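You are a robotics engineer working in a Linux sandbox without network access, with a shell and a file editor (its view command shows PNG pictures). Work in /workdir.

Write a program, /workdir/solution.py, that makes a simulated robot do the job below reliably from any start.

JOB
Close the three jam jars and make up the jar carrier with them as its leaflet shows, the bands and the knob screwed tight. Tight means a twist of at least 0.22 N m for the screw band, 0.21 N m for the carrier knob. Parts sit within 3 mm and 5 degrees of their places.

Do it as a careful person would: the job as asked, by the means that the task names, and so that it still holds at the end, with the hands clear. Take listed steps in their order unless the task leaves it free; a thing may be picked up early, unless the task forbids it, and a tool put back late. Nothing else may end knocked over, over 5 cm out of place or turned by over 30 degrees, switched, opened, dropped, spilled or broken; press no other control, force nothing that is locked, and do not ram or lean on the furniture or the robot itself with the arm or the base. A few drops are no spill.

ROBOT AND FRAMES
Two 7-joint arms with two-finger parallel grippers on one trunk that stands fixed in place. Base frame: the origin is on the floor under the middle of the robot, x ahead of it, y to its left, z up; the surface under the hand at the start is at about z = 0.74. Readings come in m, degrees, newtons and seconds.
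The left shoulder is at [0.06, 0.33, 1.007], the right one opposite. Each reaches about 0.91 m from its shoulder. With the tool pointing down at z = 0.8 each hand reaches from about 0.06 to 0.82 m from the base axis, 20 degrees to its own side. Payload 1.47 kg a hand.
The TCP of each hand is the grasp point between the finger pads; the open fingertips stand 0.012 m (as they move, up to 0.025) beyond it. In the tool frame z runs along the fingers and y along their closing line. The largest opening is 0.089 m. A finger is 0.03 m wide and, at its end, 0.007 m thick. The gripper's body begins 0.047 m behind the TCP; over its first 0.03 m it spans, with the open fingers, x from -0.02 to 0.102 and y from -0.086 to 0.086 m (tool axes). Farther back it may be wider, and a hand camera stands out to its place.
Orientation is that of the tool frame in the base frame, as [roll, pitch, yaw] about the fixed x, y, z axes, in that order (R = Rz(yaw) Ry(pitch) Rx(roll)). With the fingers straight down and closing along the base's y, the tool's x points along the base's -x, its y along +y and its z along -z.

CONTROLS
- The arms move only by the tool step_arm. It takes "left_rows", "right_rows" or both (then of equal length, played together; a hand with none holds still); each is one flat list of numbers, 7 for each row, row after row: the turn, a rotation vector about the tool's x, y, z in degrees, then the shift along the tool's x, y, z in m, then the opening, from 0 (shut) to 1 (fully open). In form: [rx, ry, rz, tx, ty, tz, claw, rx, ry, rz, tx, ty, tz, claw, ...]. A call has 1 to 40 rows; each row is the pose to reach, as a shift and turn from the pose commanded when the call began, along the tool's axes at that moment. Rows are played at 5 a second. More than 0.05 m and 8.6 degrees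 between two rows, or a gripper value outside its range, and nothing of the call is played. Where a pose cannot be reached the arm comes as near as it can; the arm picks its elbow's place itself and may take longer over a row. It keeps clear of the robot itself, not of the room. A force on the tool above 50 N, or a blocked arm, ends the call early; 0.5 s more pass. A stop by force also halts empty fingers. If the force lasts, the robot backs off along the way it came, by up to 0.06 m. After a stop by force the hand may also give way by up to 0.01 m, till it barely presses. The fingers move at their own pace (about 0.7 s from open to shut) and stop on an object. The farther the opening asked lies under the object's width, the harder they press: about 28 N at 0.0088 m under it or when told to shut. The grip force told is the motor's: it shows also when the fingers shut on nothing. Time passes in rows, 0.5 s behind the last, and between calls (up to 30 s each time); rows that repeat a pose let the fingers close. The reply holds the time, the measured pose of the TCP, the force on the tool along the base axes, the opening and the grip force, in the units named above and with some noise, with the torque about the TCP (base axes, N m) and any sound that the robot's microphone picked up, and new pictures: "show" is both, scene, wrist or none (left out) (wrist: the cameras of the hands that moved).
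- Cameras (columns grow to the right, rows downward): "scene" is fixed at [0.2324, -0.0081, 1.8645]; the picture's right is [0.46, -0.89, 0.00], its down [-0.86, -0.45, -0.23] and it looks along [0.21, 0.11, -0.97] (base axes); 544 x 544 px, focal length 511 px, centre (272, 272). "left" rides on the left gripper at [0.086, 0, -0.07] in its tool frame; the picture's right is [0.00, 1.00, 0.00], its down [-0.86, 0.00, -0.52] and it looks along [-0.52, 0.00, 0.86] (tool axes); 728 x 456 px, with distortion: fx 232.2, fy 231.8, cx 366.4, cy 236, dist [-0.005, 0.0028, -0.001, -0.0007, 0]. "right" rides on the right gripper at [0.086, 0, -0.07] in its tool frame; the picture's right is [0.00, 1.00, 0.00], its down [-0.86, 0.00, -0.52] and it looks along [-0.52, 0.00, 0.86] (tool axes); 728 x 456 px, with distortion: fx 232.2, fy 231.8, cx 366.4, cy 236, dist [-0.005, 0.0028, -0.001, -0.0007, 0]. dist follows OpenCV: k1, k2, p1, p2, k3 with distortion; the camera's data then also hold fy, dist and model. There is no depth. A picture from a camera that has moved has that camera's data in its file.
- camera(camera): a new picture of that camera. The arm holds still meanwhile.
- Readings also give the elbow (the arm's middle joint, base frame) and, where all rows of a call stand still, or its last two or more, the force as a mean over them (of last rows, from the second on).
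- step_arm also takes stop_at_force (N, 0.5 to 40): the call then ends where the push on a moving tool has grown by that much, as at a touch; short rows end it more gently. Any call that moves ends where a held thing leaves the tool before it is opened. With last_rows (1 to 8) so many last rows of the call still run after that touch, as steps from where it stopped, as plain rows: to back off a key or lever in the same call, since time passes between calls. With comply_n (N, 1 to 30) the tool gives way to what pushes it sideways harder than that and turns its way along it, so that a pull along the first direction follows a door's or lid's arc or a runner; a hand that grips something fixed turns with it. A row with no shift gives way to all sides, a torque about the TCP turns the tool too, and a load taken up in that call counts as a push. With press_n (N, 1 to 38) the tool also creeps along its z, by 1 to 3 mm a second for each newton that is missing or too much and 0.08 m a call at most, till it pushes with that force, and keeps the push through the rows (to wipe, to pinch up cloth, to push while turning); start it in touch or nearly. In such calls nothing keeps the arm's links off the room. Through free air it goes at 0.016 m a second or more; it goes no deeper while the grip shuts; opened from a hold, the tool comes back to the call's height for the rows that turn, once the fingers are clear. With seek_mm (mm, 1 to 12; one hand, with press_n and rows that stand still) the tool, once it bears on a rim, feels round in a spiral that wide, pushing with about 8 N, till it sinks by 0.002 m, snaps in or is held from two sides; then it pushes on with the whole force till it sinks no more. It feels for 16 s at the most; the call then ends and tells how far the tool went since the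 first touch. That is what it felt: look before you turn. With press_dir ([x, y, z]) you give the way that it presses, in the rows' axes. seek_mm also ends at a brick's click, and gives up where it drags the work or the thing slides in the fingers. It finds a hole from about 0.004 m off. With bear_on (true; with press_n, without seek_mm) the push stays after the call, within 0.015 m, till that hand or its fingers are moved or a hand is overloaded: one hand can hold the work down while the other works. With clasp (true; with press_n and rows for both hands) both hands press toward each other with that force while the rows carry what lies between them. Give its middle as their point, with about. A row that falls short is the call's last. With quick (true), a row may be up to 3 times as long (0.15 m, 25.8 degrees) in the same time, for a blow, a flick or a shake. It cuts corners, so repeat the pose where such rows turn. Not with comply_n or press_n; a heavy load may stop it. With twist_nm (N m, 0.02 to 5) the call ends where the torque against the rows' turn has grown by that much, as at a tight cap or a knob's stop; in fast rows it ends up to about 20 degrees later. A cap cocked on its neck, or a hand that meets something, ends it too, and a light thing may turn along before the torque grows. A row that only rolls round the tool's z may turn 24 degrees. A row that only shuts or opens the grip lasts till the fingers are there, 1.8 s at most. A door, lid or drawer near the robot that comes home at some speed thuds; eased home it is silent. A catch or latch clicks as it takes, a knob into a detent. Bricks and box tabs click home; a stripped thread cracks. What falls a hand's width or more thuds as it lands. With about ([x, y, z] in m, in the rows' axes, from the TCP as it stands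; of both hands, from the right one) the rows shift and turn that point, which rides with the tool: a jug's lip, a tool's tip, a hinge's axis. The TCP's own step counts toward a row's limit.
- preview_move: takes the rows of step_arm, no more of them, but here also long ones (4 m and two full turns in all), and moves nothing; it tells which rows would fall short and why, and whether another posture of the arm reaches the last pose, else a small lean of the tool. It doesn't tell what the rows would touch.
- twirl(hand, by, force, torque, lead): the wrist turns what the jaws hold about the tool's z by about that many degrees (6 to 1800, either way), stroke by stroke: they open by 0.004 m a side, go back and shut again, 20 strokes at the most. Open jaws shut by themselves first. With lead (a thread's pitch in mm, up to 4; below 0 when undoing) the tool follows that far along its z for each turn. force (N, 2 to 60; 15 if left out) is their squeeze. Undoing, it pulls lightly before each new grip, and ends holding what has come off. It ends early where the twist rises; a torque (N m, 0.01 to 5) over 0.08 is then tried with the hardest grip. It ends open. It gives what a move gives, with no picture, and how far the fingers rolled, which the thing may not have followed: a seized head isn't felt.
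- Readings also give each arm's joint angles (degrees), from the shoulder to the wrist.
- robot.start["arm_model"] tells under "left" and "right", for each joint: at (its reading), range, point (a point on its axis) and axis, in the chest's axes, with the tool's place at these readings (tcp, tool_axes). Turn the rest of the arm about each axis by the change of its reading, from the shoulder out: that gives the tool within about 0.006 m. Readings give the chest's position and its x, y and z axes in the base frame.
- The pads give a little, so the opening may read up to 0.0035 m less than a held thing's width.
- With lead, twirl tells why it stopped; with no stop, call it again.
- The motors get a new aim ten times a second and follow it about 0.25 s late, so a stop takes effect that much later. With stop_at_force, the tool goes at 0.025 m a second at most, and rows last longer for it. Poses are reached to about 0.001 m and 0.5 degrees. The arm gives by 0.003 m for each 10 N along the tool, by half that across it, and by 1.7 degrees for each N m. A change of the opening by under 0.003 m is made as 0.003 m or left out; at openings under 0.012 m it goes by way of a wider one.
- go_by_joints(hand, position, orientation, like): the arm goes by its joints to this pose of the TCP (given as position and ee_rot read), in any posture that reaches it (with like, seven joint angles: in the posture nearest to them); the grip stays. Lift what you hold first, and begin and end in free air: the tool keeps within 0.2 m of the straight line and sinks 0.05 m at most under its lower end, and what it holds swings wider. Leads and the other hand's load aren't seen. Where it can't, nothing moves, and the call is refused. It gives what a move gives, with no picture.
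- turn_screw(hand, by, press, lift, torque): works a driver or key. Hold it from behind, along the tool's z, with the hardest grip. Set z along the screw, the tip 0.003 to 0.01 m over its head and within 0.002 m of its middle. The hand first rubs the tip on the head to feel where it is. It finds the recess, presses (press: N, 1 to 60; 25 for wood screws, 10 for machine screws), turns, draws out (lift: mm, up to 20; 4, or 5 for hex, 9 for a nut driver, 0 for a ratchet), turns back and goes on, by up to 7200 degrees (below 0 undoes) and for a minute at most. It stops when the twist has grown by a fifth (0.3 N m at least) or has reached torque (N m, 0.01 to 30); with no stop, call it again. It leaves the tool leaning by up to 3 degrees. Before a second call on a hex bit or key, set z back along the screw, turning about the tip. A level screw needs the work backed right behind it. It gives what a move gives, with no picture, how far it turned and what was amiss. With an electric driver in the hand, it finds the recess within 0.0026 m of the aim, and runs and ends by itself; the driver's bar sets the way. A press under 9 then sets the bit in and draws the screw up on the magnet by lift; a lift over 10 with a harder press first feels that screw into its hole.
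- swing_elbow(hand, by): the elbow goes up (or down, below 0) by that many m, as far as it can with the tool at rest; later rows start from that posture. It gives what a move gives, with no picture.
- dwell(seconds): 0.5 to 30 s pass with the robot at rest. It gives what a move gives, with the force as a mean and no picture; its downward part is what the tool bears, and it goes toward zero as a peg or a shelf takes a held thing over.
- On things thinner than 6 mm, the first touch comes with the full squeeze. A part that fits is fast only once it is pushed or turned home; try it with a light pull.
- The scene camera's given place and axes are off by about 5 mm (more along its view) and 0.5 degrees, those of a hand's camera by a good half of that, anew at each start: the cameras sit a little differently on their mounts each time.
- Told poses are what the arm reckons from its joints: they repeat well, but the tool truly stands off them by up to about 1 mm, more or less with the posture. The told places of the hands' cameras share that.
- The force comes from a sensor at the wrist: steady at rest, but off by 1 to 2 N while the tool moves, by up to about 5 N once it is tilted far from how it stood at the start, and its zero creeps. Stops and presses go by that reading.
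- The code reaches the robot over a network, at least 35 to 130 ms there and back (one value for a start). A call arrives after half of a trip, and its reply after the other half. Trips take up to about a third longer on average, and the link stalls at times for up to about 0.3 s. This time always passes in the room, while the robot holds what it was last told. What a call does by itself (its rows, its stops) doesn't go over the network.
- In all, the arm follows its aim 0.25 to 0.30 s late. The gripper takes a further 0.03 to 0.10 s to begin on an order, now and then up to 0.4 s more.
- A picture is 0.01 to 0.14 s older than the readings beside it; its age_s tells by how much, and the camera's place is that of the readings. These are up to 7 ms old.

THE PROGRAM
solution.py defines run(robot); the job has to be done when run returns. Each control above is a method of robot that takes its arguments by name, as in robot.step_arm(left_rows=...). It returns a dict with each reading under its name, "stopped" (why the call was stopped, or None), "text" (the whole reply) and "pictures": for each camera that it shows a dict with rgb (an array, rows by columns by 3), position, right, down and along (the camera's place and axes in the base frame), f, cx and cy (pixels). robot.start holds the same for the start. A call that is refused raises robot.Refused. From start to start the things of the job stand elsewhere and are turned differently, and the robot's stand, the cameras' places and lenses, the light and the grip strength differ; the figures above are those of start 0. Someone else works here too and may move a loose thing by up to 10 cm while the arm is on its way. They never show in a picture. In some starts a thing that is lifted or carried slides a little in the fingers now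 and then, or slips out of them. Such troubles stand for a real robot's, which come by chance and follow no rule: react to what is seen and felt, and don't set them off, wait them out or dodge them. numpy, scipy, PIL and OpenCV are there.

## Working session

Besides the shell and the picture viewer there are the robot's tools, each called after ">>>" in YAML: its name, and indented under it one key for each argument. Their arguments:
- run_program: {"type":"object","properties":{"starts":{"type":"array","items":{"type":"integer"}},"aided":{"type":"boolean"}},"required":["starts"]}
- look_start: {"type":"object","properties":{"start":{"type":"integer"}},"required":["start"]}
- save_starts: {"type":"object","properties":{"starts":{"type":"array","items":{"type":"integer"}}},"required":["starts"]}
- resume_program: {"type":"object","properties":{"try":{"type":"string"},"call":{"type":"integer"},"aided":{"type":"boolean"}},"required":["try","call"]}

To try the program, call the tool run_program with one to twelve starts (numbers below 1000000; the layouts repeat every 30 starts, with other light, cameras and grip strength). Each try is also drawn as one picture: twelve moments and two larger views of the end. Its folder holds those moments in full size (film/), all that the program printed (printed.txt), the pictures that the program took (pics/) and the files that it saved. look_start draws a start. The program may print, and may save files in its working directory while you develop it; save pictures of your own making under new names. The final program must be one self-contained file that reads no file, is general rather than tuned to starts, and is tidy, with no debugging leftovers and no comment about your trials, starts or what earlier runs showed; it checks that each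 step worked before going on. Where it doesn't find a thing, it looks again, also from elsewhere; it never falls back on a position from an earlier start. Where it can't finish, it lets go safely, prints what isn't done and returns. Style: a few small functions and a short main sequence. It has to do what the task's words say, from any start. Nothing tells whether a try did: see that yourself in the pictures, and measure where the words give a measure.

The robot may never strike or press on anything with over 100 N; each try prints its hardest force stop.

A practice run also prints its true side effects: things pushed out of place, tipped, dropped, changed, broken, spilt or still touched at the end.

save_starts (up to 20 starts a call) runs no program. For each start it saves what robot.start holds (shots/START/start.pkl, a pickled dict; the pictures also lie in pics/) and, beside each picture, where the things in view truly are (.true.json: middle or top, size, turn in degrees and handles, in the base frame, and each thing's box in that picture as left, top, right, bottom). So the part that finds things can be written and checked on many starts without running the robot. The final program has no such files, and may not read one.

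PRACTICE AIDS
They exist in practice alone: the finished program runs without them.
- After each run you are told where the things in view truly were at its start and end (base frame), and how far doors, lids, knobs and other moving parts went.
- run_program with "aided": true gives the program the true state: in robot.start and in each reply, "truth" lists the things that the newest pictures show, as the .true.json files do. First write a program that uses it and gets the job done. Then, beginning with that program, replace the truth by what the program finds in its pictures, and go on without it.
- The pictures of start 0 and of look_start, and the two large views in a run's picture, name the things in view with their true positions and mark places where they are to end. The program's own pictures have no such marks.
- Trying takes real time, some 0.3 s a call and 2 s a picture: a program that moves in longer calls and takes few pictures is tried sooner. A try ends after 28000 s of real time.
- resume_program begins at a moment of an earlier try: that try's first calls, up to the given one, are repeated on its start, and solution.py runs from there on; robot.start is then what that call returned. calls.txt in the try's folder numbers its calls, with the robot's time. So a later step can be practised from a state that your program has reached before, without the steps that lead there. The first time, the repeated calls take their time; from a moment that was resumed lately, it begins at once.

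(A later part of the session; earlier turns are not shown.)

View /workdir/t.png

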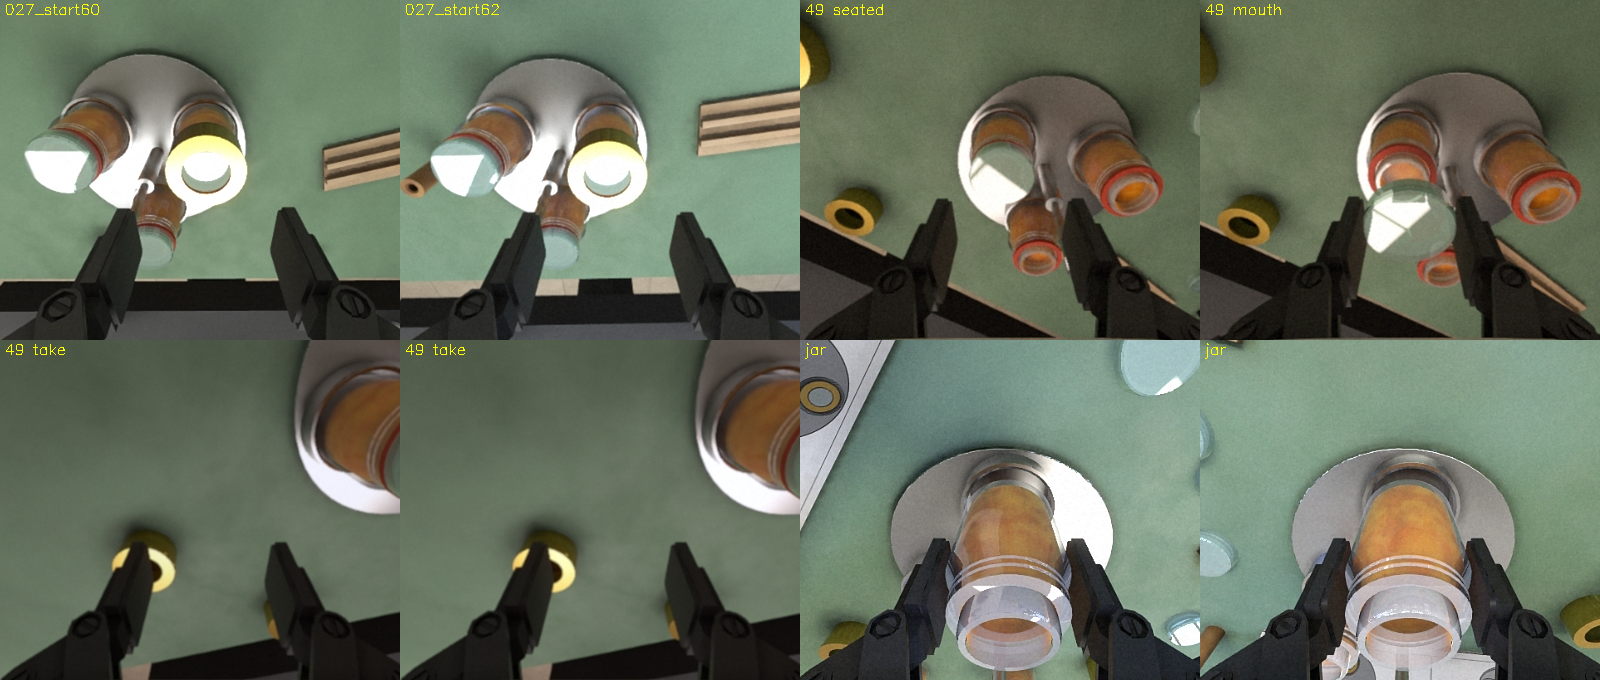

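```bash
cd /workdir && cat build.sh && wc -l src/*.py && cat src/a_head.py src/c_see.py src/c_fit.py
```

```text
#!/bin/bash
cd /workdir/src; cat a_head.py c_see.py c_fit.py b_hand.py d_plan.py e_bench.py f_job.py > ../solution.py
[ "$1" = dev ] && cat z_dev.py >> ../solution.py
cd ..; python -c "import ast;ast.parse(open('solution.py').read())"; wc -l solution.py
   86 src/a_head.py
  208 src/b_hand.py
  131 src/c_fit.py
  131 src/c_see.py
   91 src/d_plan.py
  148 src/e_bench.py
  332 src/f_job.py
   89 src/z_aided.py
   78 src/z_dev.py
 1294 total
"""Closes three jam jars and makes up the jar carrier, in the order of its leaflet."""
from contextlib import suppress
from dataclasses import dataclass
from itertools import product

import cv2
import numpy as np
from scipy.optimize import least_squares
from scipy.spatial.transform import Rotation

UP = np.array([0.0, 0.0, 1.0])
TABLE = 0.74
POST_TOP = TABLE + 0.147
POCKET_CIRCLE = 0.062
FULL_OPENING = 0.0887
WALL_GRIP = 0.0191
BOARD_TOP = 0.014
RING_DROP = 0.01
CLEARANCE = 0.015
SAG = 0.03
SIDEWAYS_JOINTS = [-10, 15, 0, 126, 85, 96, 38]


@dataclass(frozen=True)
class Kind:
    count: int
    radius: float
    height: float
    grip: float      # height of the TCP over the foot
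    opening: float   # of the fingers on their way down to it
    width: float     # as the shut fingers read it
    hover: float     # height of the foot over the table while the camera looks past it onto its seat
    entry: float     # the same where it first can meet its seat
    seat: float      # the same once it is put on


KINDS = {
    'closed jar': Kind(0, 0.029, 0.093, 0.097, 0.070, 0.0565, 0.041, 0.026, 0.008),
    'jar': Kind(3, 0.029, 0.084, 0.060, 0.072, 0.0577, 0.041, 0.026, 0.008),
    'ring': Kind(3, 0.0245, 0.004, 0.025, 0.022, 0.0108, 0.107, 0.092, 0.092),
    'lid': Kind(3, 0.0245, 0.012, 0.0245, 0.062, 0.0483, 0.127, 0.092, 0.086),
    'band': Kind(3, 0.0285, 0.027, 0.035, 0.070, 0.0565, 0.113, 0.098, 0.080),
    'sleeve': Kind(1, 0.011, 0.060, 0.060, 0.036, 0.0213, 0.162, 0.147, 0.075),
    'knob': Kind(1, 0.016, 0.030, 0.038, 0.046, 0.0312, 0.162, 0.147, 0.142),
}


@dataclass(eq=False)
class Thing:
    kind: str
    foot: np.ndarray
    yaw: float = 0.0


class Trouble(Exception):
    """A step did not work; the text tells why."""


def heading(angle):
    return np.array([np.cos(np.radians(angle)), np.sin(np.radians(angle)), 0.0])


def azimuth(vector):
    return np.degrees(np.arctan2(vector[1], vector[0]))


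def wrap(angle):
    return (angle + 180) % 360 - 180


def turned(vector):
    return Rotation.from_rotvec(vector, degrees=True).as_matrix()


def rotvec(matrix):
    return Rotation.from_matrix(matrix).as_rotvec(degrees=True)


def level(point, z):
    return np.array([point[0], point[1], z])


def apart(a, b):
    return np.hypot(a[0] - b[0], a[1] - b[1])




# Bounds on redness, blueness and lightness: logarithms, measured from the table's own green.
COLOURS = {
    'table': ((-0.08, -0.09, -0.9), (0.09, 0.07, 0.4)),
    'jam': ((0.47, -9, -0.6), (9, -0.2, 9)),
    'glass': ((0.1, -0.2, -0.25), (0.45, 0.3, 9)),
    'red': ((0.6, -0.25, -9), (9, 0.2, 9)),
    'pale': ((-0.05, 0.07, 0.06), (0.13, 0.3, 9)),
    'glare': ((-0.05, -0.1, 0.33), (0.3, 0.35, 9)),
    'gold': ((0.2, -9, -0.7), (0.52, -0.38, 9)),
    'shine': ((0.1, -9, 0.15), (0.5, -0.1, 9)),
    'shade': ((-9, -9, -9), (9, 9, -0.6)),
    'brown': ((0.36, -0.45, -1.3), (0.58, -0.08, 0.1)),
    'black': ((0.08, 0.06, -9), (0.32, 0.4, -0.12)),
    'steel': ((0.12, 0.05, -0.9), (0.3, 0.35, 9)),
    'wood': ((0.28, -0.2, -1.2), (0.6, 0.08, 0.4)),
    'paper': ((0.12, 0.05, 0.1), (0.3, 0.3, 9)),
}


def disc(height, *radii, count=12):
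    return np.array([r * heading(360 * (k + 0.5 * i) / count) + height * UP
                     for i, r in enumerate(radii) for k in range(count)])


def grid(*axes):
    return np.stack(np.meshgrid(*axes, indexing='ij'), axis=-1).reshape(-1, len(axes))


def on_leaflet(ups, sides):
    return np.array([[0.73 * up, side, up] for up in ups for side in sides])


# Marks that tell a thing: colours, the points where they show, and the share of them that is ample.
MARKS = {
    'jar': [('glass', disc(0.077, 0.018, 0.022), 0.8),
            ('jam', np.r_[disc(0.075, 0.007, count=6), disc(0.025, 0.012, count=6)], 0.35),
            ('jam glass wood', np.r_[disc(0.012, 0.019), disc(0.075, 0.023)], 1),
            ('table', np.r_[disc(0.01, 0.037), disc(0.075, 0.034)], 0.6)],
    'ring': [('red', disc(0.003, 0.0215, 0.023), 1),
             ('wood table steel', disc(0.003, 0.012, 0.032), 0.8)],
    'lid': [('pale glare', disc(0.012, 0.008, 0.02), 1),
            ('table', disc(0.01, 0.032, 0.038), 0.8)],
    'band': [('gold shine', disc(0.027, 0.021, 0.025), 1),
             ('shade', disc(0.027, 0.004, 0.011, count=6), 0.8),
             ('table', disc(0.02, 0.04, 0.046), 0.5)],
    'closed jar': [('gold shine', disc(0.093, 0.021, 0.025), 0.9),
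                   ('pale glare', disc(0.09, 0.004, 0.011, count=6), 0.9)],
    'sleeve': [('brown', np.r_[disc(0.058, 0.007, count=6), disc(0.03, 0.005, count=6), disc(0.006, 0.005, count=6)], 1),
               ('table', disc(0.06, 0.018, 0.023), 0.7),
               ('table', disc(0.005, 0.02, 0.025), 0.7)],
    'knob': [('black', disc(0.027, 0.005, 0.012, count=6), 1),
             ('table', disc(0.025, 0.024, 0.03), 0.85)],
    'carrier': [('steel', disc(0.008, 0.05, 0.094, count=18), 0.9),
                ('table', disc(0.008, 0.108, 0.116, count=18), 0.9)],
    'board': [('wood red', disc(0.01, 0.008, 0.024), 1),
              ('wood red', grid(np.linspace(-0.117, 0.117, 9), [-0.022, 0, 0.022], [0.01]), 1),
              ('table', np.r_[grid(np.linspace(-0.11, 0.11, 6), [-0.042, 0.042], [0.005]),
                              grid([-0.137, 0.137], [-0.02, 0, 0.02], [0.005])], 0.95)],
    'leaflet': [('paper', on_leaflet([0.012, 0.03], np.linspace(-0.2, 0.2, 11)), 1),
                ('table', np.r_[grid([-0.012], np.linspace(-0.2, 0.2, 11), [0]),
                                on_leaflet([0.005, 0.015], [-0.225, 0.225])], 1)],
}


class View:
    """A picture with the place that it was taken from, put right by what is known of the camera's mount."""

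    def __init__(self, picture, mount=np.zeros(6)):
        self.focal = np.array([picture['f'], picture.get('fy', picture['f'])])
        self.centre = np.array([picture['cx'], picture['cy']]) - 0.5
        self.told = np.array(picture['position']), np.array([picture[k] for k in ('right', 'down', 'along')]).T
        self.remount(mount)
        matrix = np.c_[np.r_[np.diag(self.focal), [[0, 0]]], [*self.centre, 1]]
        rgb = cv2.undistort(np.float32(picture['rgb']), matrix, np.array(picture.get('dist', [0.0] * 5)))
        red, green, blue = cv2.split(np.log(rgb + 4))
        tint = np.dstack([red - green, blue - green, green])
        greens = tint[(red + blue - 2 * green < -0.25) & (red - green < -0.03) & (green > 3.8)]
        self.tint = tint - np.median(greens if len(greens) else tint.reshape(-1, 3), axis=0)
        self.smooth = cv2.GaussianBlur(np.log(rgb + 20), (0, 0), 0.7)

    def remount(self, mount):
        self.eye = self.told[0] + self.told[1] @ mount[:3]
        self.axes = self.told[1] @ turned(mount[3:])

    def pixels(self, points):
        seen = (points - self.eye) @ self.axes
        return seen[..., :2] / np.maximum(seen[..., 2:], 0.001) * self.focal + self.centre

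    @staticmethod
    def sample(image, pixels):
        """The image at these pixels, or zero outside it."""
        flat = np.float32(pixels).reshape(-1, 2)
        table = np.resize(flat, (len(flat) // 1024 + 1, 1024, 2))
        values = cv2.remap(image, table, None, cv2.INTER_LINEAR).reshape(-1, *image.shape[2:])
        return values[:len(flat)].reshape(*pixels.shape[:-1], *image.shape[2:])

    def share(self, colours, points):
        """The share of the points (last axis but one) that show one of the colours."""
        mask = np.max([cv2.inRange(self.tint, *COLOURS[c]) for c in colours.split()], axis=0)
        return self.sample(mask, self.pixels(points)).mean(axis=-1) / 255

    def likeness(self, kind, feet, yaw=0):
        """How much a thing of this kind seems to stand at each of the places, from 0 to 1."""
        score = np.ones(len(feet))
        for colours, points, ample in MARKS[kind]:
            alive = score > 0.15
            if alive.any():
                share = self.share(colours, feet[alive, None] + points @ turned(UP * yaw).T)
                score[alive] *= np.minimum(share / ample, 0.9 + 0.1 * share)
        return score * (score > 0.15)


def find(views, kind, height=0.0, yaws=(0,)):
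    """The things of a kind that two or more views agree on, the surest first."""
    xs, ys = np.arange(0.22, 0.95, 0.004), np.arange(-0.65, 0.75, 0.004)
    feet = grid(xs, ys, [TABLE + height])
    colours, points, _ = MARKS[kind][0]
    hopeful = np.max([view.share(colours, feet[:, None] + points[::4]) for view in views], axis=0) > 0.3
    scores, maps = [], np.zeros((len(views), len(xs), len(ys)))
    for yaw in yaws:
        maps.reshape(len(views), -1)[:, hopeful] = [view.likeness(kind, feet[hopeful], yaw) for view in views]
        agreed = np.sort([cv2.dilate(m, np.ones((5, 5))) for m in maps], axis=0)[-2:].mean(axis=0)
        scores.append((agreed + 0.05 * cv2.blur(np.sum(maps ** 2, axis=0), (3, 3))).ravel())
    best, things = np.max(scores, axis=0), []
    while best.max() > 0.65:
        k = best.argmax()
        things.append(Thing(kind, feet[k], yaws[np.argmax([score[k] for score in scores])]))
        best[np.linalg.norm(feet - feet[k], axis=1) < 0.04] = 0
    return things


# Edges of the parts, as circles: radius, height, and 1 where only the half that faces the camera shows, -1 the other.
EDGES = {
    'jar': [(0.0152, 0.084, 0), (0.0247, 0.074, 0), (0.019, 0.074, 1)],
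    'ring': [(0.0245, 0.004, -1), (0.0246, 0.0007, 1), (0.0198, 0.0036, 1), (0.0197, 0.001, -1)],
    'lid': [(0.0237, 0.012, -1), (0.0242, 0.010, 1), (0.0245, 0, 1)],
    'band': [(0.0287, 0.027, 0), (0.017, 0.027, 0)],
    'closed jar': [(0.0287, 0.093, 0), (0.017, 0.093, 0)],
    'sleeve': [(0.0111, 0.06, 0), (0.0043, 0.0587, 0), (0.0108, 0, 1)],
    'knob': [(0.0121, 0.0303, 0), (0.0154, 0.027, -1), (0.0154, 0.0157, 1)],
    'carrier': [(0.0997, 0.008, 0)],
    'pocket': [(0.0344, 0.027, 0), (0.0306, 0.024, 0)],
    'mouth': [(0.0152, 0.084, 0)],
}


def outline(view, kind, foot, frame=np.eye(3)):
    """Points on the edges of a thing that show in the view, each with the way out from it."""
    points = []
    for radius, height, side in EDGES[kind]:
        outward = disc(0, 1, count=int(24 + 600 * radius)) @ frame.T
        circle = foot + radius * outward + height * frame[:, 2]
        facing = np.sum(outward * (view.eye - circle), axis=1)
        points.append(np.stack([circle, outward], axis=1)[side * facing >= 0])
    return np.concatenate(points)


def across(view, edges, axis):
    """The direction in the picture that crosses each edge."""
    along = view.pixels(edges[:, 0] + 0.001 * np.cross(axis, edges[:, 1])) - view.pixels(edges[:, 0])
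    return along[:, ::-1] * [1, -1] / np.linalg.norm(along, axis=1, keepdims=True)


def contrast(view, pixels, normals):
    step = view.sample(view.smooth, pixels + 0.7 * normals) - view.sample(view.smooth, pixels - 0.7 * normals)
    tint = step - step.mean(axis=-1, keepdims=True)
    inside = ((pixels > 4) & (pixels < np.array(view.smooth.shape[1::-1]) - 5)).all(axis=-1)
    return np.linalg.norm(step + 2 * tint, axis=-1) * inside


def trace(view, pixels, normals):
    """The nearest sharp edge across each pixel, and whether there is one."""
    steps = np.linspace(-2.5, 2.5, 51)
    profile = contrast(view, pixels[:, None] + steps[:, None] * normals[:, None], normals[:, None])
    peak = (profile * np.exp(-steps ** 2 / 18)).argmax(axis=1)
    near = abs(steps - steps[peak][:, None]) < 1
    weight = np.maximum(profile - 0.8 * profile[np.arange(len(peak)), peak][:, None], 0) * near + 1e-9
    offset = weight @ steps / weight.sum(axis=1)
    return pixels + offset[:, None] * normals, (profile.max(axis=1) > 0.05) & (abs(offset) < 2)


def displaced(points, pivot, changes):
    """The points after each of the changes, given as a shift and a turn about the pivot."""
    return (points - pivot) @ turned(changes[..., 3:]).swapaxes(-1, -2) + pivot + changes[..., None, :3]


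def fit_edges(view, edges, pivot, freedoms, axis=UP):
    """Lays edges onto the picture. A freedom is the largest change of one kind that may be needed.

    Tells the change, and the share of the edges that the picture bears out."""
    freedoms, points, normals = np.array(freedoms), edges[:, 0], across(view, edges, axis)
    swept = np.linalg.norm(view.pixels(displaced(points, pivot, 0.01 * freedoms)) - view.pixels(points), axis=-1)
    tried = grid(*(np.linspace(-1, 1, 2 * int(s * 100 / 1.5) + 3) for s in swept.mean(axis=1)))
    strength = contrast(view, view.pixels(displaced(points[::2], pivot, tried @ freedoms)), normals[::2])
    amounts = tried[(strength / (strength + 0.15)).mean(axis=1).argmax()]

    def misses(amounts):
        return np.sum((view.pixels(displaced(points, pivot, amounts @ freedoms)) - found) * normals, axis=1) * sharp

    for _ in range(3):
        found, sharp = trace(view, view.pixels(displaced(points, pivot, amounts @ freedoms)), normals)
        amounts = least_squares(misses, amounts, loss='cauchy', f_scale=0.5).x
    return amounts @ freedoms, np.mean(sharp & (abs(misses(amounts)) < 0.7))


def sideways(span):
    return [[span, 0, 0, 0, 0, 0], [0, span, 0, 0, 0, 0]]


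def calibrate(views, things):
    """The error in a hand camera's mount, from how the things shift between its views."""
    mount, shifts = np.zeros(6), np.zeros((len(things), 3))
    for span in (0.012, 0.003):
        sightings = []
        for view, (k, thing) in product(views, enumerate(things)):
            view.remount(mount)
            foot = thing.foot + shifts[k]
            if view.likeness(thing.kind, foot + grid(*[np.linspace(-span, span, 7)] * 2, [0])).max() > 0.7:
                edges = outline(view, thing.kind, foot)
                change, share = fit_edges(view, edges, foot, sideways(span))
                normals = across(view, edges, UP)
                found, sharp = trace(view, view.pixels(edges[:, 0] + change[:3]), normals)
                if share > 0.5:
                    sightings.append((view, k, edges[sharp, 0] - shifts[k], found[sharp], normals[sharp]))

        def misses(unknown):
            for view in views:
                view.remount(unknown[:6] * [0.001, 0.001, 0.001, 0.1, 0.1, 0.1])
            moved = np.c_[unknown[6:].reshape(-1, 2) / 1000, np.zeros(len(things))]
            return np.concatenate([unknown / 10, *(np.sum((view.pixels(points + moved[k]) - found) * normals, axis=1)
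                                                   for view, k, points, found, normals in sightings)])

        unknown = least_squares(misses, np.zeros(6 + 2 * len(things)), loss='soft_l1', f_scale=0.5).x
        mount = unknown[:6] * [0.001, 0.001, 0.001, 0.1, 0.1, 0.1]
        shifts[:, :2] = unknown[6:].reshape(-1, 2) / 1000
    return mount


def locate(view, kind, foot, span):
    """Where a standing thing is, judged by its edges, or None if they don't show near that place."""
    change, share = fit_edges(view, outline(view, kind, foot), foot, sideways(span))
    return foot + change[:3] if share > 0.33 and abs(change).max() < 1.3 * span else None


def seated(view, kind, foot):
    """Where a part is that should be on its seat at this place, or None if it is not."""
    colours, points, _ = MARKS[kind][0]
    fits = [fit_edges(view, outline(view, kind, foot), foot, sideways(span)) for span in (0.002, 0.005)]
    change, share = max(fits, key=lambda fit: fit[1] - 30 * np.linalg.norm(fit[0]))
    sure = share > 0.33 and share * view.share(colours, foot + change[:3] + points) > 0.16
    return foot + change[:3] if sure and np.linalg.norm(change) < 0.007 else None


def spot(view, kind, foot, span):
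    """Like locate, for a thing that stands free and is first picked out by its colours."""
    feet = foot + grid(*[np.linspace(-span, span, 41)] * 2, [0])
    scores = view.likeness(kind, feet)
    best = feet[scores.argmax()]
    near = (scores > 0.9 * scores.max()) & (np.linalg.norm(feet - best, axis=1) < 0.015)
    return locate(view, kind, feet[near].mean(axis=0), 0.01) if scores.max() > 0.4 else None
```

```bash
cd /workdir && cat src/b_hand.py src/d_plan.py
```

```text
def tool_frame(turn, tilt=0.0):
    """Fingers down, the camera on the side `turn`, the fingers swung that way by `tilt`."""
    return turned(UP * turn) @ turned([0, -tilt, 0]) @ np.diag([1.0, -1.0, -1.0])


def level_frame(way):
    """Fingers level and pointing this way, the camera under them."""
    return tool_frame(way + 180, -89.5)


@dataclass
class Hold:
    """How a thing lies in the fingers."""
    part: Thing
    lie: np.ndarray    # its top along the tool's x, y and z, and the tilt of the tool that keeps it upright
    bias: np.ndarray   # what the picture adds to that

    def frame(self):
        return tool_frame(0, self.lie[3]).T

    def foot(self):
        return self.lie[:3] - KINDS[self.part.kind].height * self.frame()[:, 2]


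class Hand:
    def __init__(self, robot, side):
        self.robot, self.side = robot, side
        self.sign = 1 if side == 'left' else -1
        self.shoulder = np.array([0.06, 0.33 * self.sign, 1.007])
        self.mount = np.zeros(6)
        self.opening = FULL_OPENING
        self.parked = False
        self.hold = None
        self.read(robot.start)
        self.aim, self.aim_frame = self.position, self.frame

    def read(self, reply):
        self.position = np.array(reply[self.side + '_position'])
        self.frame = Rotation.from_euler('xyz', reply[self.side + '_ee_rot'], degrees=True).as_matrix()
        self.force = np.array(reply[self.side + '_contact_force'])
        self.twist = reply[self.side + '_wrist_torque'][2]
        self.width = reply[self.side + '_width']
        self.joints = reply[self.side + '_joint angles']
        return reply.get('stopped')

    def check_hold(self):
        if self.hold and self.width < 0.005:
            kind, self.hold = self.hold.part.kind, None
            raise Trouble(f'the {kind} slipped out of the fingers')

    def look(self):
        return View(self.robot.camera(camera=self.side)['pictures'][self.side], self.mount)

    def see_hold(self, view, span):
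        """The lie of the held thing as the view shows it, and the share of its edges that bear this out."""
        hold, (x, y, z) = self.hold, self.frame.T
        frame, top = self.frame @ hold.frame(), self.position + self.frame @ hold.lie[:3]
        edges = outline(view, hold.part.kind, top - KINDS[hold.part.kind].height * frame[:, 2], frame)
        freedoms = [[*x * span, 0, 0, 0], [*y * 0.0015, 0, 0, 0], [*z * span, 0, 0, 0], [0, 0, 0, *y * span * 1500]]
        change, share = fit_edges(view, edges, top, freedoms, frame[:, 2])
        return hold.lie + [*change[:3] @ self.frame, -change[3:] @ y] - hold.bias, share

    def review_hold(self, view):
        """Takes note if the held thing has slid in the fingers."""
        hold = self.hold
        lie, share = max((self.see_hold(view, span) for span in (0.002, 0.012)), key=lambda seen: seen[1])
        if share < 0.45 or abs(self.width - KINDS[hold.part.kind].width) > 0.003:
            hold.lie[2] += SAG
            raise Trouble(f'the {hold.part.kind} lies askew in the fingers')
        if np.any(abs(lie - hold.lie) > [0.0012, 0.0012, 0.0015, 2]):
            hold.lie = lie

    def play(self, rows, **options):
        """Plays rows of (turn, shift, opening) and tells why they were stopped, if they were."""
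        flat = [float(v) for turn, shift, opening in rows for v in (*turn, *shift, min(opening / FULL_OPENING, 1))]
        stopped = self.read(self.robot.step_arm(**{self.side + '_rows': flat}, **options))
        turn, shift, self.opening = rows[-1]
        self.aim, self.aim_frame = self.aim + self.aim_frame @ shift, self.aim_frame @ turned(turn)
        if stopped or np.linalg.norm(self.aim - self.position) > 0.004 or abs(self.aim_frame - self.frame).max() > 0.04:
            self.aim, self.aim_frame = self.position, self.frame
        self.parked = False
        self.check_hold()
        return stopped

    def grip(self, opening):
        self.play([(np.zeros(3), np.zeros(3), opening)] * 3)

    def let_go(self, kind):
        self.hold = None
        self.grip(0.017 if kind == 'ring' else KINDS[kind].width + 0.01)

    def wrist_angle(self, position, turn):
        return wrap(turn - azimuth(position - self.shoulder))

    def reaches(self, position, frame):
        wrist = position - 0.247 * frame[:, 2] - self.shoulder
        outward = wrist - (wrist @ frame[:, 2]) * frame[:, 2]
        return 0.2 < np.linalg.norm(wrist - 0.076 * outward / np.linalg.norm(outward)) < 0.642

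    def leaning(self, position, frame):
        """The frame, leant outward just as far as it takes to reach the position."""
        axis = heading(azimuth(position - self.shoulder) - 90)
        frames = (turned(axis * lean) @ frame for lean in range(45))
        return next((f for f in frames if self.reaches(position, f)), frame)

    def posture(self, position, frame):
        """A pose as numbers that can be blended: position, lean, and turn on the wrist's own scale."""
        normal = np.cross(-UP, frame[:, 2])
        lean = normal / np.sinc(np.arccos(np.clip(-frame[2, 2], -1, 1)) / np.pi) * 180 / np.pi
        turn = azimuth(turned(-lean) @ frame[:, 0])
        return np.r_[position, lean, azimuth(position - self.shoulder) + self.wrist_angle(position, turn)]

    def follow(self, poses, step=0.04, **options):
        """Passes through poses with the fingers roughly down, never through the wrist's end stop."""
        path = [self.posture(self.aim, self.aim_frame)]
        for position, frame in poses:
            goal = self.posture(position, self.leaning(position, frame))
            way = goal - path[-1]
            count = int(max(np.linalg.norm(way[:3]) / step, (np.linalg.norm(way[3:6]) + abs(way[6])) / 8)) + 1
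            path += list(np.linspace(path[-1], goal, count + 1)[1:])
        path = path[1:] + 2 * path[-1:]
        for first in range(0, len(path), 40):
            back = self.aim_frame.T
            rows = [(rotvec(back @ turned(at[3:6]) @ tool_frame(at[6])), back @ (at[:3] - self.aim), self.opening)
                    for at in path[first:first + 40]]
            stopped = self.play(rows, **options)
            self.aim = self.aim + 0.3 * (self.position - self.aim)
            self.aim_frame = turned(0.3 * rotvec(self.frame @ self.aim_frame.T)) @ self.aim_frame
            if stopped:
                return stopped

    def move(self, position, frame=None, **options):
        return self.follow([(position, self.aim_frame if frame is None else frame)], **options)

    def settle(self, position, frame):
        """Moves, and works off what the arm misses the pose by."""
        for _ in range(3):
            self.move(position, frame)
            if apart(self.position, position) < 0.0007:
                return

    def slide(self, shift, **options):
        """Shifts the tool from where it is told to be, whichever way it points."""
        count = int(np.linalg.norm(shift) / 0.04) + 1
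        shares = np.minimum(np.arange(1, count + 3) / count, 1)
        return self.play([(np.zeros(3), self.aim_frame.T @ shift * s, self.opening) for s in shares], **options)

    def travel(self, position, frame, height):
        """Goes up to a free height, across, and down to the position."""
        if self.position[2] < height - 0.005:
            self.move(level(self.position, height))
        self.move(level(position, max(height, position[2])), frame)
        if position[2] < height - 0.005:
            return self.move(position, frame, stop_at_force=10)

    def swing_to(self, position, frame, joints):
        angles = Rotation.from_matrix(frame).as_euler('xyz', degrees=True)
        self.aim, self.aim_frame, self.parked = np.array(position), frame, False
        self.read(self.robot.go_by_joints(hand=self.side, position=[float(v) for v in position],
                                          orientation=[float(v) for v in angles], like=joints))

    def park(self):
        if not self.parked:
            if self.position[2] < TABLE + 0.25:
                self.move(level(self.position, TABLE + 0.26))
            self.swing_to([0.28, 0.58 * self.sign, TABLE + 0.31], tool_frame(0), [-49, -20, 0, 125, 0, 75, -49])
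            self.parked = True

    def stroke(self, angle, step, press, **options):
        """Shuts the fingers, bears down a little and turns clockwise by the angle."""
        down = UP * press
        rolls = np.linspace(0, angle, int(np.ceil(angle / step)) + 1)
        self.grip(0)
        if self.width < 0.02:
            self.grip(0.06)
            raise Trouble('there is nothing to turn between the fingers')
        return self.play([(UP * roll, down, 0) for roll in (*rolls, angle, angle)], **options)

    def wring(self):
        """Turns on in small steps till the twist is ample, and tells the highest twist felt."""
        highest = 0
        for _ in range(15):
            self.play([(UP * 2, np.zeros(3), 0)])
            highest = max(highest, self.twist)
            if highest > 0.4:
                break
        return highest

    def run_on(self, position, turn, length):
        for _ in range(int(np.ceil(800 / length))):
            self.move(position, tool_frame(turn))
            self.stroke(length, 24, 0.0025)
            self.let_go('band')

    def tighten(self, kind, position, turn, length, strokes, step):
        for _ in range(strokes):
            self.move(position, tool_frame(turn))
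            twist = self.wring() if self.stroke(length, step, 0.0015, twist_nm=0.15) else 0
            self.let_go(kind)
            if twist > 0.25:
                return
        raise Trouble(f'the {kind} does not get tight')

    def seek(self):
        """Feels round for the way down past a rim; tells how far the tool went."""
        before, down = self.position, [float(v) for v in self.aim_frame.T @ -UP]
        self.play([(np.zeros(3), np.zeros(3), 0)] * 10, press_n=8, seek_mm=4, press_dir=down)
        return self.position - before
def box(xs, ys, zs):
    axes = (np.linspace(a, b, int((b - a) / 0.008) + 2) for a, b in (xs, ys))
    return np.array(list(product(*axes, zs)))


def gripper_points(opening):
    """Points on the underside of the gripper, in the tool's frame."""
    half = opening / 2
    tip = np.interp(opening, [0.022, 0.049, 0.07, FULL_OPENING], [0.025, 0.023, 0.018, 0.012])
    finger = np.r_[box((-0.015, 0.015), (half, half + 0.008), [tip]),
                   box((-0.015, 0.015), (half, half + 0.014), [tip - 0.025]),
                   box((-0.015, 0.015), (half, half + 0.028), [-0.022]),
                   box((-0.018, 0.018), (half, half + 0.045), [-0.036]),
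                   box((-0.02, 0.02), (0, half), [-0.047]),
                   box((0.02, 0.102), (0, 0.025), [-0.047]),
                   box((-0.042, 0.042), (0, 0.045), [-0.08, -0.14])]
    return np.r_[finger, finger * [1, -1, 1]]


def pockets(carrier):
    return [carrier.foot + POCKET_CIRCLE * heading(carrier.yaw + 120 * k) for k in range(3)]


def columns(thing):
    """The upright cylinders (x, y, radius, top) that hold a thing."""
    x, y, z = thing.foot
    if thing.kind == 'carrier':
        return [(x, y, 0.1, z + 0.008), (x, y, 0.008, z + 0.075), (x, y, 0.004, POST_TOP)] + \
               [(*p[:2], 0.034, z + 0.026) for p in pockets(thing)]
    if thing.kind == 'board':
        return [(*(thing.foot + s * heading(thing.yaw))[:2], 0.036, z + 0.014) for s in np.linspace(-0.1, 0.1, 7)]
    return [(x, y, KINDS[thing.kind].radius, z + KINDS[thing.kind].height)]


def room(points, things):
    """How far each point is from the nearest thing, which it has to pass over or beside."""
    leaflets = [t for t in things if t.kind == 'leaflet']
    x, y, radius, top = np.array([c for t in things if t not in leaflets for c in columns(t)]).T
    beside = np.hypot(points[:, :1] - x, points[:, 1:2] - y) - radius
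    free = np.maximum(beside, points[:, 2:] - top).min(axis=1)
    for leaflet in leaflets:
        back, side, up = ((points - leaflet.foot) @ turned(UP * leaflet.yaw)).T
        face = np.maximum(-back, 0.59 * up - 0.81 * back)
        free = np.minimum(free, np.max([face, abs(side) - 0.21, up - 0.265], axis=0))
    return free


def headroom(clouds, things):
    """How far each cloud of points has to be raised to clear the things."""
    rises = np.zeros(len(clouds))
    for step in 0.2 / 2 ** np.arange(1, 7):
        raised = clouds + (rises + step)[:, None, None] * UP
        rises += step * (room(raised.reshape(-1, 3), things).reshape(len(clouds), -1).min(axis=1) < CLEARANCE)
    return rises


def hold_offset(kind, tilt):
    """Where the foot of a part lies in the frame of the tool that has taken it with this tilt."""
    height = KINDS[kind].grip + 0.011 * np.sin(np.radians(tilt))
    return tool_frame(0, tilt).T @ [0, WALL_GRIP * (kind == 'ring'), -height]


def fit_of_turns(hand, kind, foot, tilt, turns, things):
    """For each turn of the hand at a part: the room that the gripper has, or -1 out of reach."""
    points, rooms = gripper_points(KINDS[kind].opening), []
    for turn in turns:
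        frame = tool_frame(turn, tilt)
        position = foot - frame @ hold_offset(kind, tilt)
        can = abs(hand.wrist_angle(position, turn)) < 160 and hand.reaches(position + 0.02 * UP, frame)
        rooms.append(room(position + points @ frame.T, things).min() if can else -1)
    return np.array(rooms)


def best_turn(hand, kind, foot, tilt, things, turns=np.arange(-180, 180, 10)):
    """The turn of the hand that suits a part at this place best, and its cost."""
    rooms = fit_of_turns(hand, kind, foot, tilt, turns, things)
    costs = np.maximum(0.02 - rooms, 0) * 100 + abs(hand.wrist_angle(foot, turns)) / 400
    costs[rooms < 0.002] = np.inf
    return turns[costs.argmin()], costs.min()


def longest_stroke(hand, kind, foot, things, most):
    """The turn at which the longest free clockwise stroke at a part begins, and its length."""
    turns = azimuth(foot - hand.shoulder) + np.arange(155, -156, -5)
    free = fit_of_turns(hand, kind, foot, 0, turns, things) > 0.004
    runs = np.split(np.arange(len(turns)), np.flatnonzero(np.diff(free)) + 1)
    run = max(runs, key=lambda r: len(r) * free[r[0]])
    length = min(5 * (len(run) - 1), most) * free[run[0]]
    return turns[run].mean() + length / 2, length
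```

```bash
cd /workdir && cat src/e_bench.py src/z_dev.py
```

```text
class Bench:
    """What is known of the things on the table, and the looks that keep it up to date."""

    def __init__(self, robot):
        self.robot = robot
        self.hands = [Hand(robot, 'left'), Hand(robot, 'right')]
        self.views = []
        self.carrier = None
        self.fixtures = []
        self.loose = []
        self.stacks = [[], [], [], []]
        self.wanted = {name: kind.count for name, kind in KINDS.items()}

    def things(self, without=()):
        every = [self.carrier, *self.fixtures, *self.loose, *sum(self.stacks, [])]
        return [t for t in every if t not in without]

    def other(self, hand):
        return self.hands[hand is self.hands[0]]

    def seat(self, kind, place):
        return level([*pockets(self.carrier), self.carrier.foot][place], TABLE + KINDS[kind].seat)

    def survey(self):
        """Finds all things, from further viewpoints too as long as one is missing."""
        self.views = []
        for viewpoints in (((0.38, 0.45), (0.64, 0.36), (0.5, 0.06)), ((0.5, 0.3), (0.34, 0.15), (0.68, 0.1))):
            for hand in self.hands:
                self.other(hand).park()
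                hand.opening = FULL_OPENING
                for x, y in viewpoints:
                    hand.travel(np.array([x, y * hand.sign, TABLE + 0.34]), tool_frame(0, 20), TABLE + 0.25)
                    self.views.append(hand.look())
            hand.park()
            self.views.append(View(self.robot.camera(camera='scene')['pictures']['scene']))
            carriers = find(self.views, 'carrier')
            if carriers and self.take_stock(carriers[0]):
                return
        if not carriers:
            raise Trouble('the carrier is nowhere to be seen')

    def take_stock(self, carrier):
        """Notes the things that the survey shows, and tells whether all are there."""
        if self.carrier is None:
            self.carrier = carrier
            self.fixtures = find(self.views, 'leaflet', yaws=range(-21, 22, 3))[:1]
        elif apart(carrier.foot, self.carrier.foot) > 0.008:
            self.shift_carrier(carrier.foot, self.carrier.yaw)
        boards = find(self.views, 'board', yaws=range(0, 180, 4))[:1]
        self.fixtures = [t for t in self.fixtures if t.kind == 'leaflet'] + boards
        self.loose = [t for t in find(self.views, 'ring', BOARD_TOP) if boards and room(t.foot[None], boards) < 0.001]
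        for kind in filter(self.wanted.get, KINDS):
            others = self.things([self.carrier] * (kind == 'closed jar'))
            found = [t for t in find(self.views, kind) if room(t.foot[None], others) > 0.004]
            self.loose += found[:max(self.wanted[kind] - sum(t.kind == kind for t in self.loose), 0)]
        for part in self.loose:
            part.foot[2] += KINDS['jar'].seat * (apart(part.foot, self.carrier.foot) < 0.1)
        return len(self.loose) >= sum(self.wanted.values())

    def calibrate(self):
        """Each hand looks at the carrier and the parts round it from four sides, to learn how its camera sits."""
        for hand in self.hands:
            self.other(hand).park()
            out, views = azimuth(self.carrier.foot - hand.shoulder), []
            back = np.clip(apart(self.carrier.foot, hand.shoulder) - 0.6, 0, 0.09)
            for turn, height in ((-135, 0.2), (-45, 0.27), (45, 0.2), (135, 0.27)):
                position = level(self.carrier.foot - back * heading(out), TABLE + height)
                hand.travel(position, tool_frame(out + turn), TABLE + 0.2)
                views.append(hand.look())
            hand.mount = calibrate(views, [self.carrier, *(t for t in self.loose if t.kind in ('jar', 'ring', 'band'))])
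        self.see_carrier(hand, hand.look(), 60)

    def shift_carrier(self, foot, yaw):
        for thing in sum(self.stacks, []):
            thing.foot = foot + turned(UP * (yaw - self.carrier.yaw)) @ (thing.foot - self.carrier.foot)
        self.carrier.foot, self.carrier.yaw = foot, yaw

    def see_carrier(self, hand, view, swing=4):
        """Measures the carrier's place and turn, from higher up if need be."""
        foot = locate(view, 'carrier', self.carrier.foot, 0.01)
        for rise in (0, 0.05, 0.05):
            if foot is None:
                if rise:
                    hand.move(hand.position + rise * UP)
                    view = hand.look()
                foot, swing = spot(view, 'carrier', self.carrier.foot, 0.13), 60
        if foot is None:
            raise Trouble('the carrier is no longer where it stood')
        self.shift_carrier(foot, self.carrier.yaw)
        edges = [outline(view, stack[-1].kind, stack[-1].foot) if stack else outline(view, 'pocket', pocket)
                 for stack, pocket in zip(self.stacks, pockets(self.carrier))]
        change, _ = fit_edges(view, np.concatenate(edges), foot, [[0, 0, 0, 0, 0, swing]])
        self.shift_carrier(foot, self.carrier.yaw + change[5])

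    def see_seat(self, view, kind, place):
        """Where the foot of a part has to go: on the jar that stands there, else on the carrier itself."""
        seat = self.seat(kind, place)
        if kind not in ('ring', 'lid', 'band'):
            return seat
        jar = self.stacks[place][0]
        foot = None if kind == 'band' else locate(view, 'jar' if kind == 'ring' else 'mouth', jar.foot, 0.002)
        if foot is not None:
            jar.foot = foot
        return level(jar.foot, seat[2])

    def bare(self, spots, *radii):
        """The share of bare table round each spot."""
        return np.max([view.share('table', spots[:, None] + disc(0, *radii, count=6)) for view in self.views], axis=0)

    def free_spots(self, hands, pitch=0.01):
        """The places on the table that these hands reach, and the room round each; the roomiest come first."""
        spots = grid(np.arange(0.3, 0.75, pitch), np.arange(-0.45, 0.45, pitch), [TABLE])
        spots = spots[[all(0.3 < apart(s, h.shoulder) < 0.67 for h in hands) for s in spots]]
        rooms = np.minimum(room(spots, self.things()), 0.09) - (self.bare(spots, 0.02, 0.045) < 0.95)
        order = np.argsort(abs(spots[:, 0] - 0.5) / 50 - rooms)
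        return spots[order], rooms[order]

    def route(self, hand, start, goal):
        """A curve over the table between two points that keeps to bare ground as far as it can."""
        share = np.linspace(0, 1, 31)[:, None]
        bows = grid(*[np.linspace(-0.24, 0.24, 7)] * 2, [0])
        curves = level(start, TABLE) + share * level(goal - start, 0) + 3 * share * (1 - share) * (
            (1 - share) * bows[:, None, None] + share * bows[None, :, None])
        points = curves.reshape(-1, 3)
        far = np.linalg.norm((points - hand.shoulder)[:, :2], axis=1)
        risk = 1 + 3 * (1 - self.bare(points, 0.04)) + 2 * (room(points, self.things()) < 0.05)
        risk += 8 * (np.linalg.norm(points - self.carrier.foot, axis=1) < 0.125)
        risk += 50 * ((far < 0.26) | (far > max(0.68, apart(start, hand.shoulder), apart(goal, hand.shoulder))))
        curves, risk = curves.reshape(-1, len(share), 3), risk.reshape(-1, len(share))
        return curves[np.sum(np.linalg.norm(np.diff(curves, axis=1), axis=2) * risk[:, 1:], axis=1).argmin()]

    def station(self, hand, holder):
        """Where the holder can take a jar from the hand, low over bare table, and the holder's frame for it."""
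        body = np.r_[box((0.102, 0.102), (-0.025, 0.025), np.arange(-0.24, -0.03, 0.03))[::3],
                     grid([0.06], np.linspace(-0.08, 0.08, 5), np.arange(-0.45, 0.03, 0.03))]
        spots, rooms = self.free_spots([hand], 0.03)
        poses = [(spot + 0.117 * UP, level_frame(azimuth(spot - holder.shoulder) - holder.sign * swing))
                 for spot in spots[rooms >= min(rooms[0], 0.06)] for swing in (25, 45, 65)]
        poses = [(p, f) for p, f in poses if all(holder.reaches(p - back * f[:, 2], f) for back in (0, 0.13, 0.26))]
        if not poses:
            raise Trouble('there is no place where both hands can work on the jar')
        positions, frames = map(np.array, zip(*poses))
        rises = headroom(positions[:, None] + body @ frames.swapaxes(1, 2), self.things())
        costs = rises + 0.4 * np.linalg.norm(positions - hand.position, axis=1) + 0.02 * abs(frames[:, 0, 2])
        best = np.argmin(costs - 0.15 * self.bare(positions - 0.117 * UP, 0.06, 0.09))
        return positions[best] + rises[best] * UP, frames[best]


# ---------------- development only ----------------
import pickle,builtins,inspect,traceback
NAMES={'glass-top jar':'jar','sealing ring':'ring','glass disc lid':'lid','screw band':'band','wooden sleeve':'sleeve','carrier knob':'knob','jar carrier':'carrier','ribbed drying board':'board','jar carrier leaflet':'leaflet'}
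DATA=[];LAST={'T':[]}
LOG=open('log.txt','w',buffering=1)
np.set_printoptions(precision=4,suppress=True,linewidth=200)
def log(*a): builtins.print(*a,file=LOG)
def print(*a): builtins.print(*a);log('   PRINT',*a)
def stack(n=3):
    f=inspect.currentframe().f_back.f_back;o=[]
    while f and len(o)<n:
        if f.f_code.co_name not in('play','follow','w','run','look','<genexpr>'):o.append(f.f_code.co_name)
        f=f.f_back
    return '<'.join(o)
_read=Hand.read
def read(self,r):
    s=_read(self,r)
    ex=' | '.join(l for l in r['text'].split('\n') if not l.startswith(('left_','right_','chest','time_s')) and 'joints allow' not in l and not l.startswith('truth'))[:220] if r['time_s']>0 else ''
    q=r[self.side+'_joint angles']
    log(f"{r['time_s']:.1f}",self.side[0],stack(),self.position.round(4).tolist(),r[self.side+'_ee_rot'],'F',self.force.tolist(),'T',self.twist,'w',self.width,'q',round(q[2]),round(q[6]),ex)
    return s
Hand.read=read
class Spy:
    def __init__(s,r): s.r=r;s.job=None
    def __getattr__(s,k): return getattr(s.r,k)
    def camera(s,camera):
        r=s.r.camera(camera=camera);pic=dict(r['pictures'][camera])
        T=[dict(kind=NAMES[t['name']],foot=np.array([*t['centre'][:2],t['foot_top_z'][0]]),centre=np.array(t['centre']),yaw=t['yaw'],tilt=t['tilt']) for t in r.get('truth',[]) if t['name'] in NAMES]
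        pic['rgb']=cv2.imencode('.png',np.ascontiguousarray(pic['rgb']))[1]
        d=dict(pic=pic,truth=T,tag=stack(2),cam=camera);LAST['T']=T
        for h in LAST['job'].hands:
            if h.side==camera: d.update(position=h.position,frame=h.frame,width=h.width,mount=h.mount,hold=h.hold and dict(kind=h.hold.part.kind,lie=h.hold.lie,bias=h.hold.bias))
        pickle.dump(d,open('d%03d.pkl'%len(DATA),'wb'));log('   PIC',len(DATA),d['tag']);DATA.append(0)
        return r
def nearest(kind,p):
    if kind=='closed jar':
        t=nearest('band',p+0.066*UP);return t and dict(t,foot=t['foot']-0.066*UP,centre=t['centre']-0.033*UP)
    c=[t for t in LAST['T'] if t['kind']==kind]
    return min(c,key=lambda t:np.linalg.norm(t['foot']-p)) if c else None
def wrap_(owner,name,after):
    f=owner[name] if isinstance(owner,dict) else getattr(owner,name)
    def w(*a,**k):
        r=f(*a,**k)
        try: after(r,*a,**k)
        except Exception: log('DEVERR',traceback.format_exc())
        return r
    owner.__setitem__(name,w) if isinstance(owner,dict) else setattr(owner,name,w)
def a_fit(r,*a,**k): LAST['share']=r[1]
wrap_(globals(),'fit_edges',a_fit)
def a_loc(r,view,kind,foot,span):
    t=nearest({'mouth':'jar'}.get(kind,kind),foot)
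    log('   LOC',kind,stack(3),r,'share %.2f'%LAST['share'],'moved',None if r is None else ((r-foot)[:2]*1000).round(1),'ERR',None if t is None or r is None else ((r-t['foot'])*1000).round(1),t and t['tilt'])
wrap_(globals(),'locate',a_loc)
wrap_(globals(),'seated',lambda r,v,k,f:a_loc(r,v,k,f,0))
def a_hold(r,hand,view,span):
    h=hand.hold;top=hand.position+hand.frame@h.lie[:3];t=nearest(h.part.kind,top);tr=None
    if t: tr=((hand.frame.T@(t['centre']-hand.position)+h.frame()[:,2]*KINDS[h.part.kind].height/2-h.lie[:3])*1000).round(1),t['tilt']
    log('   HOLD',h.part.kind,stack(2),span,((r[0]-h.lie)*[1000,1000,1000,1]).round(1),'share %.2f'%r[1],'TRUE',tr)
wrap_(Hand,'see_hold',a_hold)
wrap_(Job,'lower',lambda r,s,hand,*a:log('   SHORT',hand.hold.part.kind,round(r*1000,1)))
wrap_(Hand,'seek',lambda r,s:log('   SEEK',(r*1000).round(1)))
wrap_(Hand,'wring',lambda r,s:log('   TWIST',r))
wrap_(Job,'plan',lambda r,s,kind,goal,*a:log('   PLAN',kind,goal,r and (r.hand.side,r.part.foot,r.tilt,r.turn)))
wrap_(Job,'see_height',lambda r,s,hand,part,tr:log('   HEIGHT',part.kind,r,'share %.2f'%LAST['share'],(nearest(part.kind,r) or {}).get('foot')))
wrap_(Bench,'station',lambda r,s,h,k:log('   STATION',k.side,r[0],round(azimuth(r[1][:,2]))))
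def a_car(r,s,*a):
    t=nearest('carrier',s.carrier.foot);log('   CARRIER',s.carrier.foot,round(s.carrier.yaw,1),'share %.2f'%LAST['share'],t and round((s.carrier.yaw-t['yaw']-30+60)%120-60,1))
wrap_(Bench,'see_carrier',a_car)
wrap_(Bench,'take_stock',lambda r,s,c:log('   STOCK',r,[(t.kind,t.foot.round(3).tolist(),t.yaw) for t in [s.carrier,*s.fixtures,*s.loose]]))
wrap_(globals(),'calibrate',lambda r,*a:log('   MOUNT',(r*[1000,1000,1000,1,1,1]).round(2)))
wrap_(Bench,'__init__',lambda r,s,robot:LAST.update(job=s))
_run=run
def run(robot):
    try: _run(Spy(robot))
    except Exception:
        log(traceback.format_exc());raise
```

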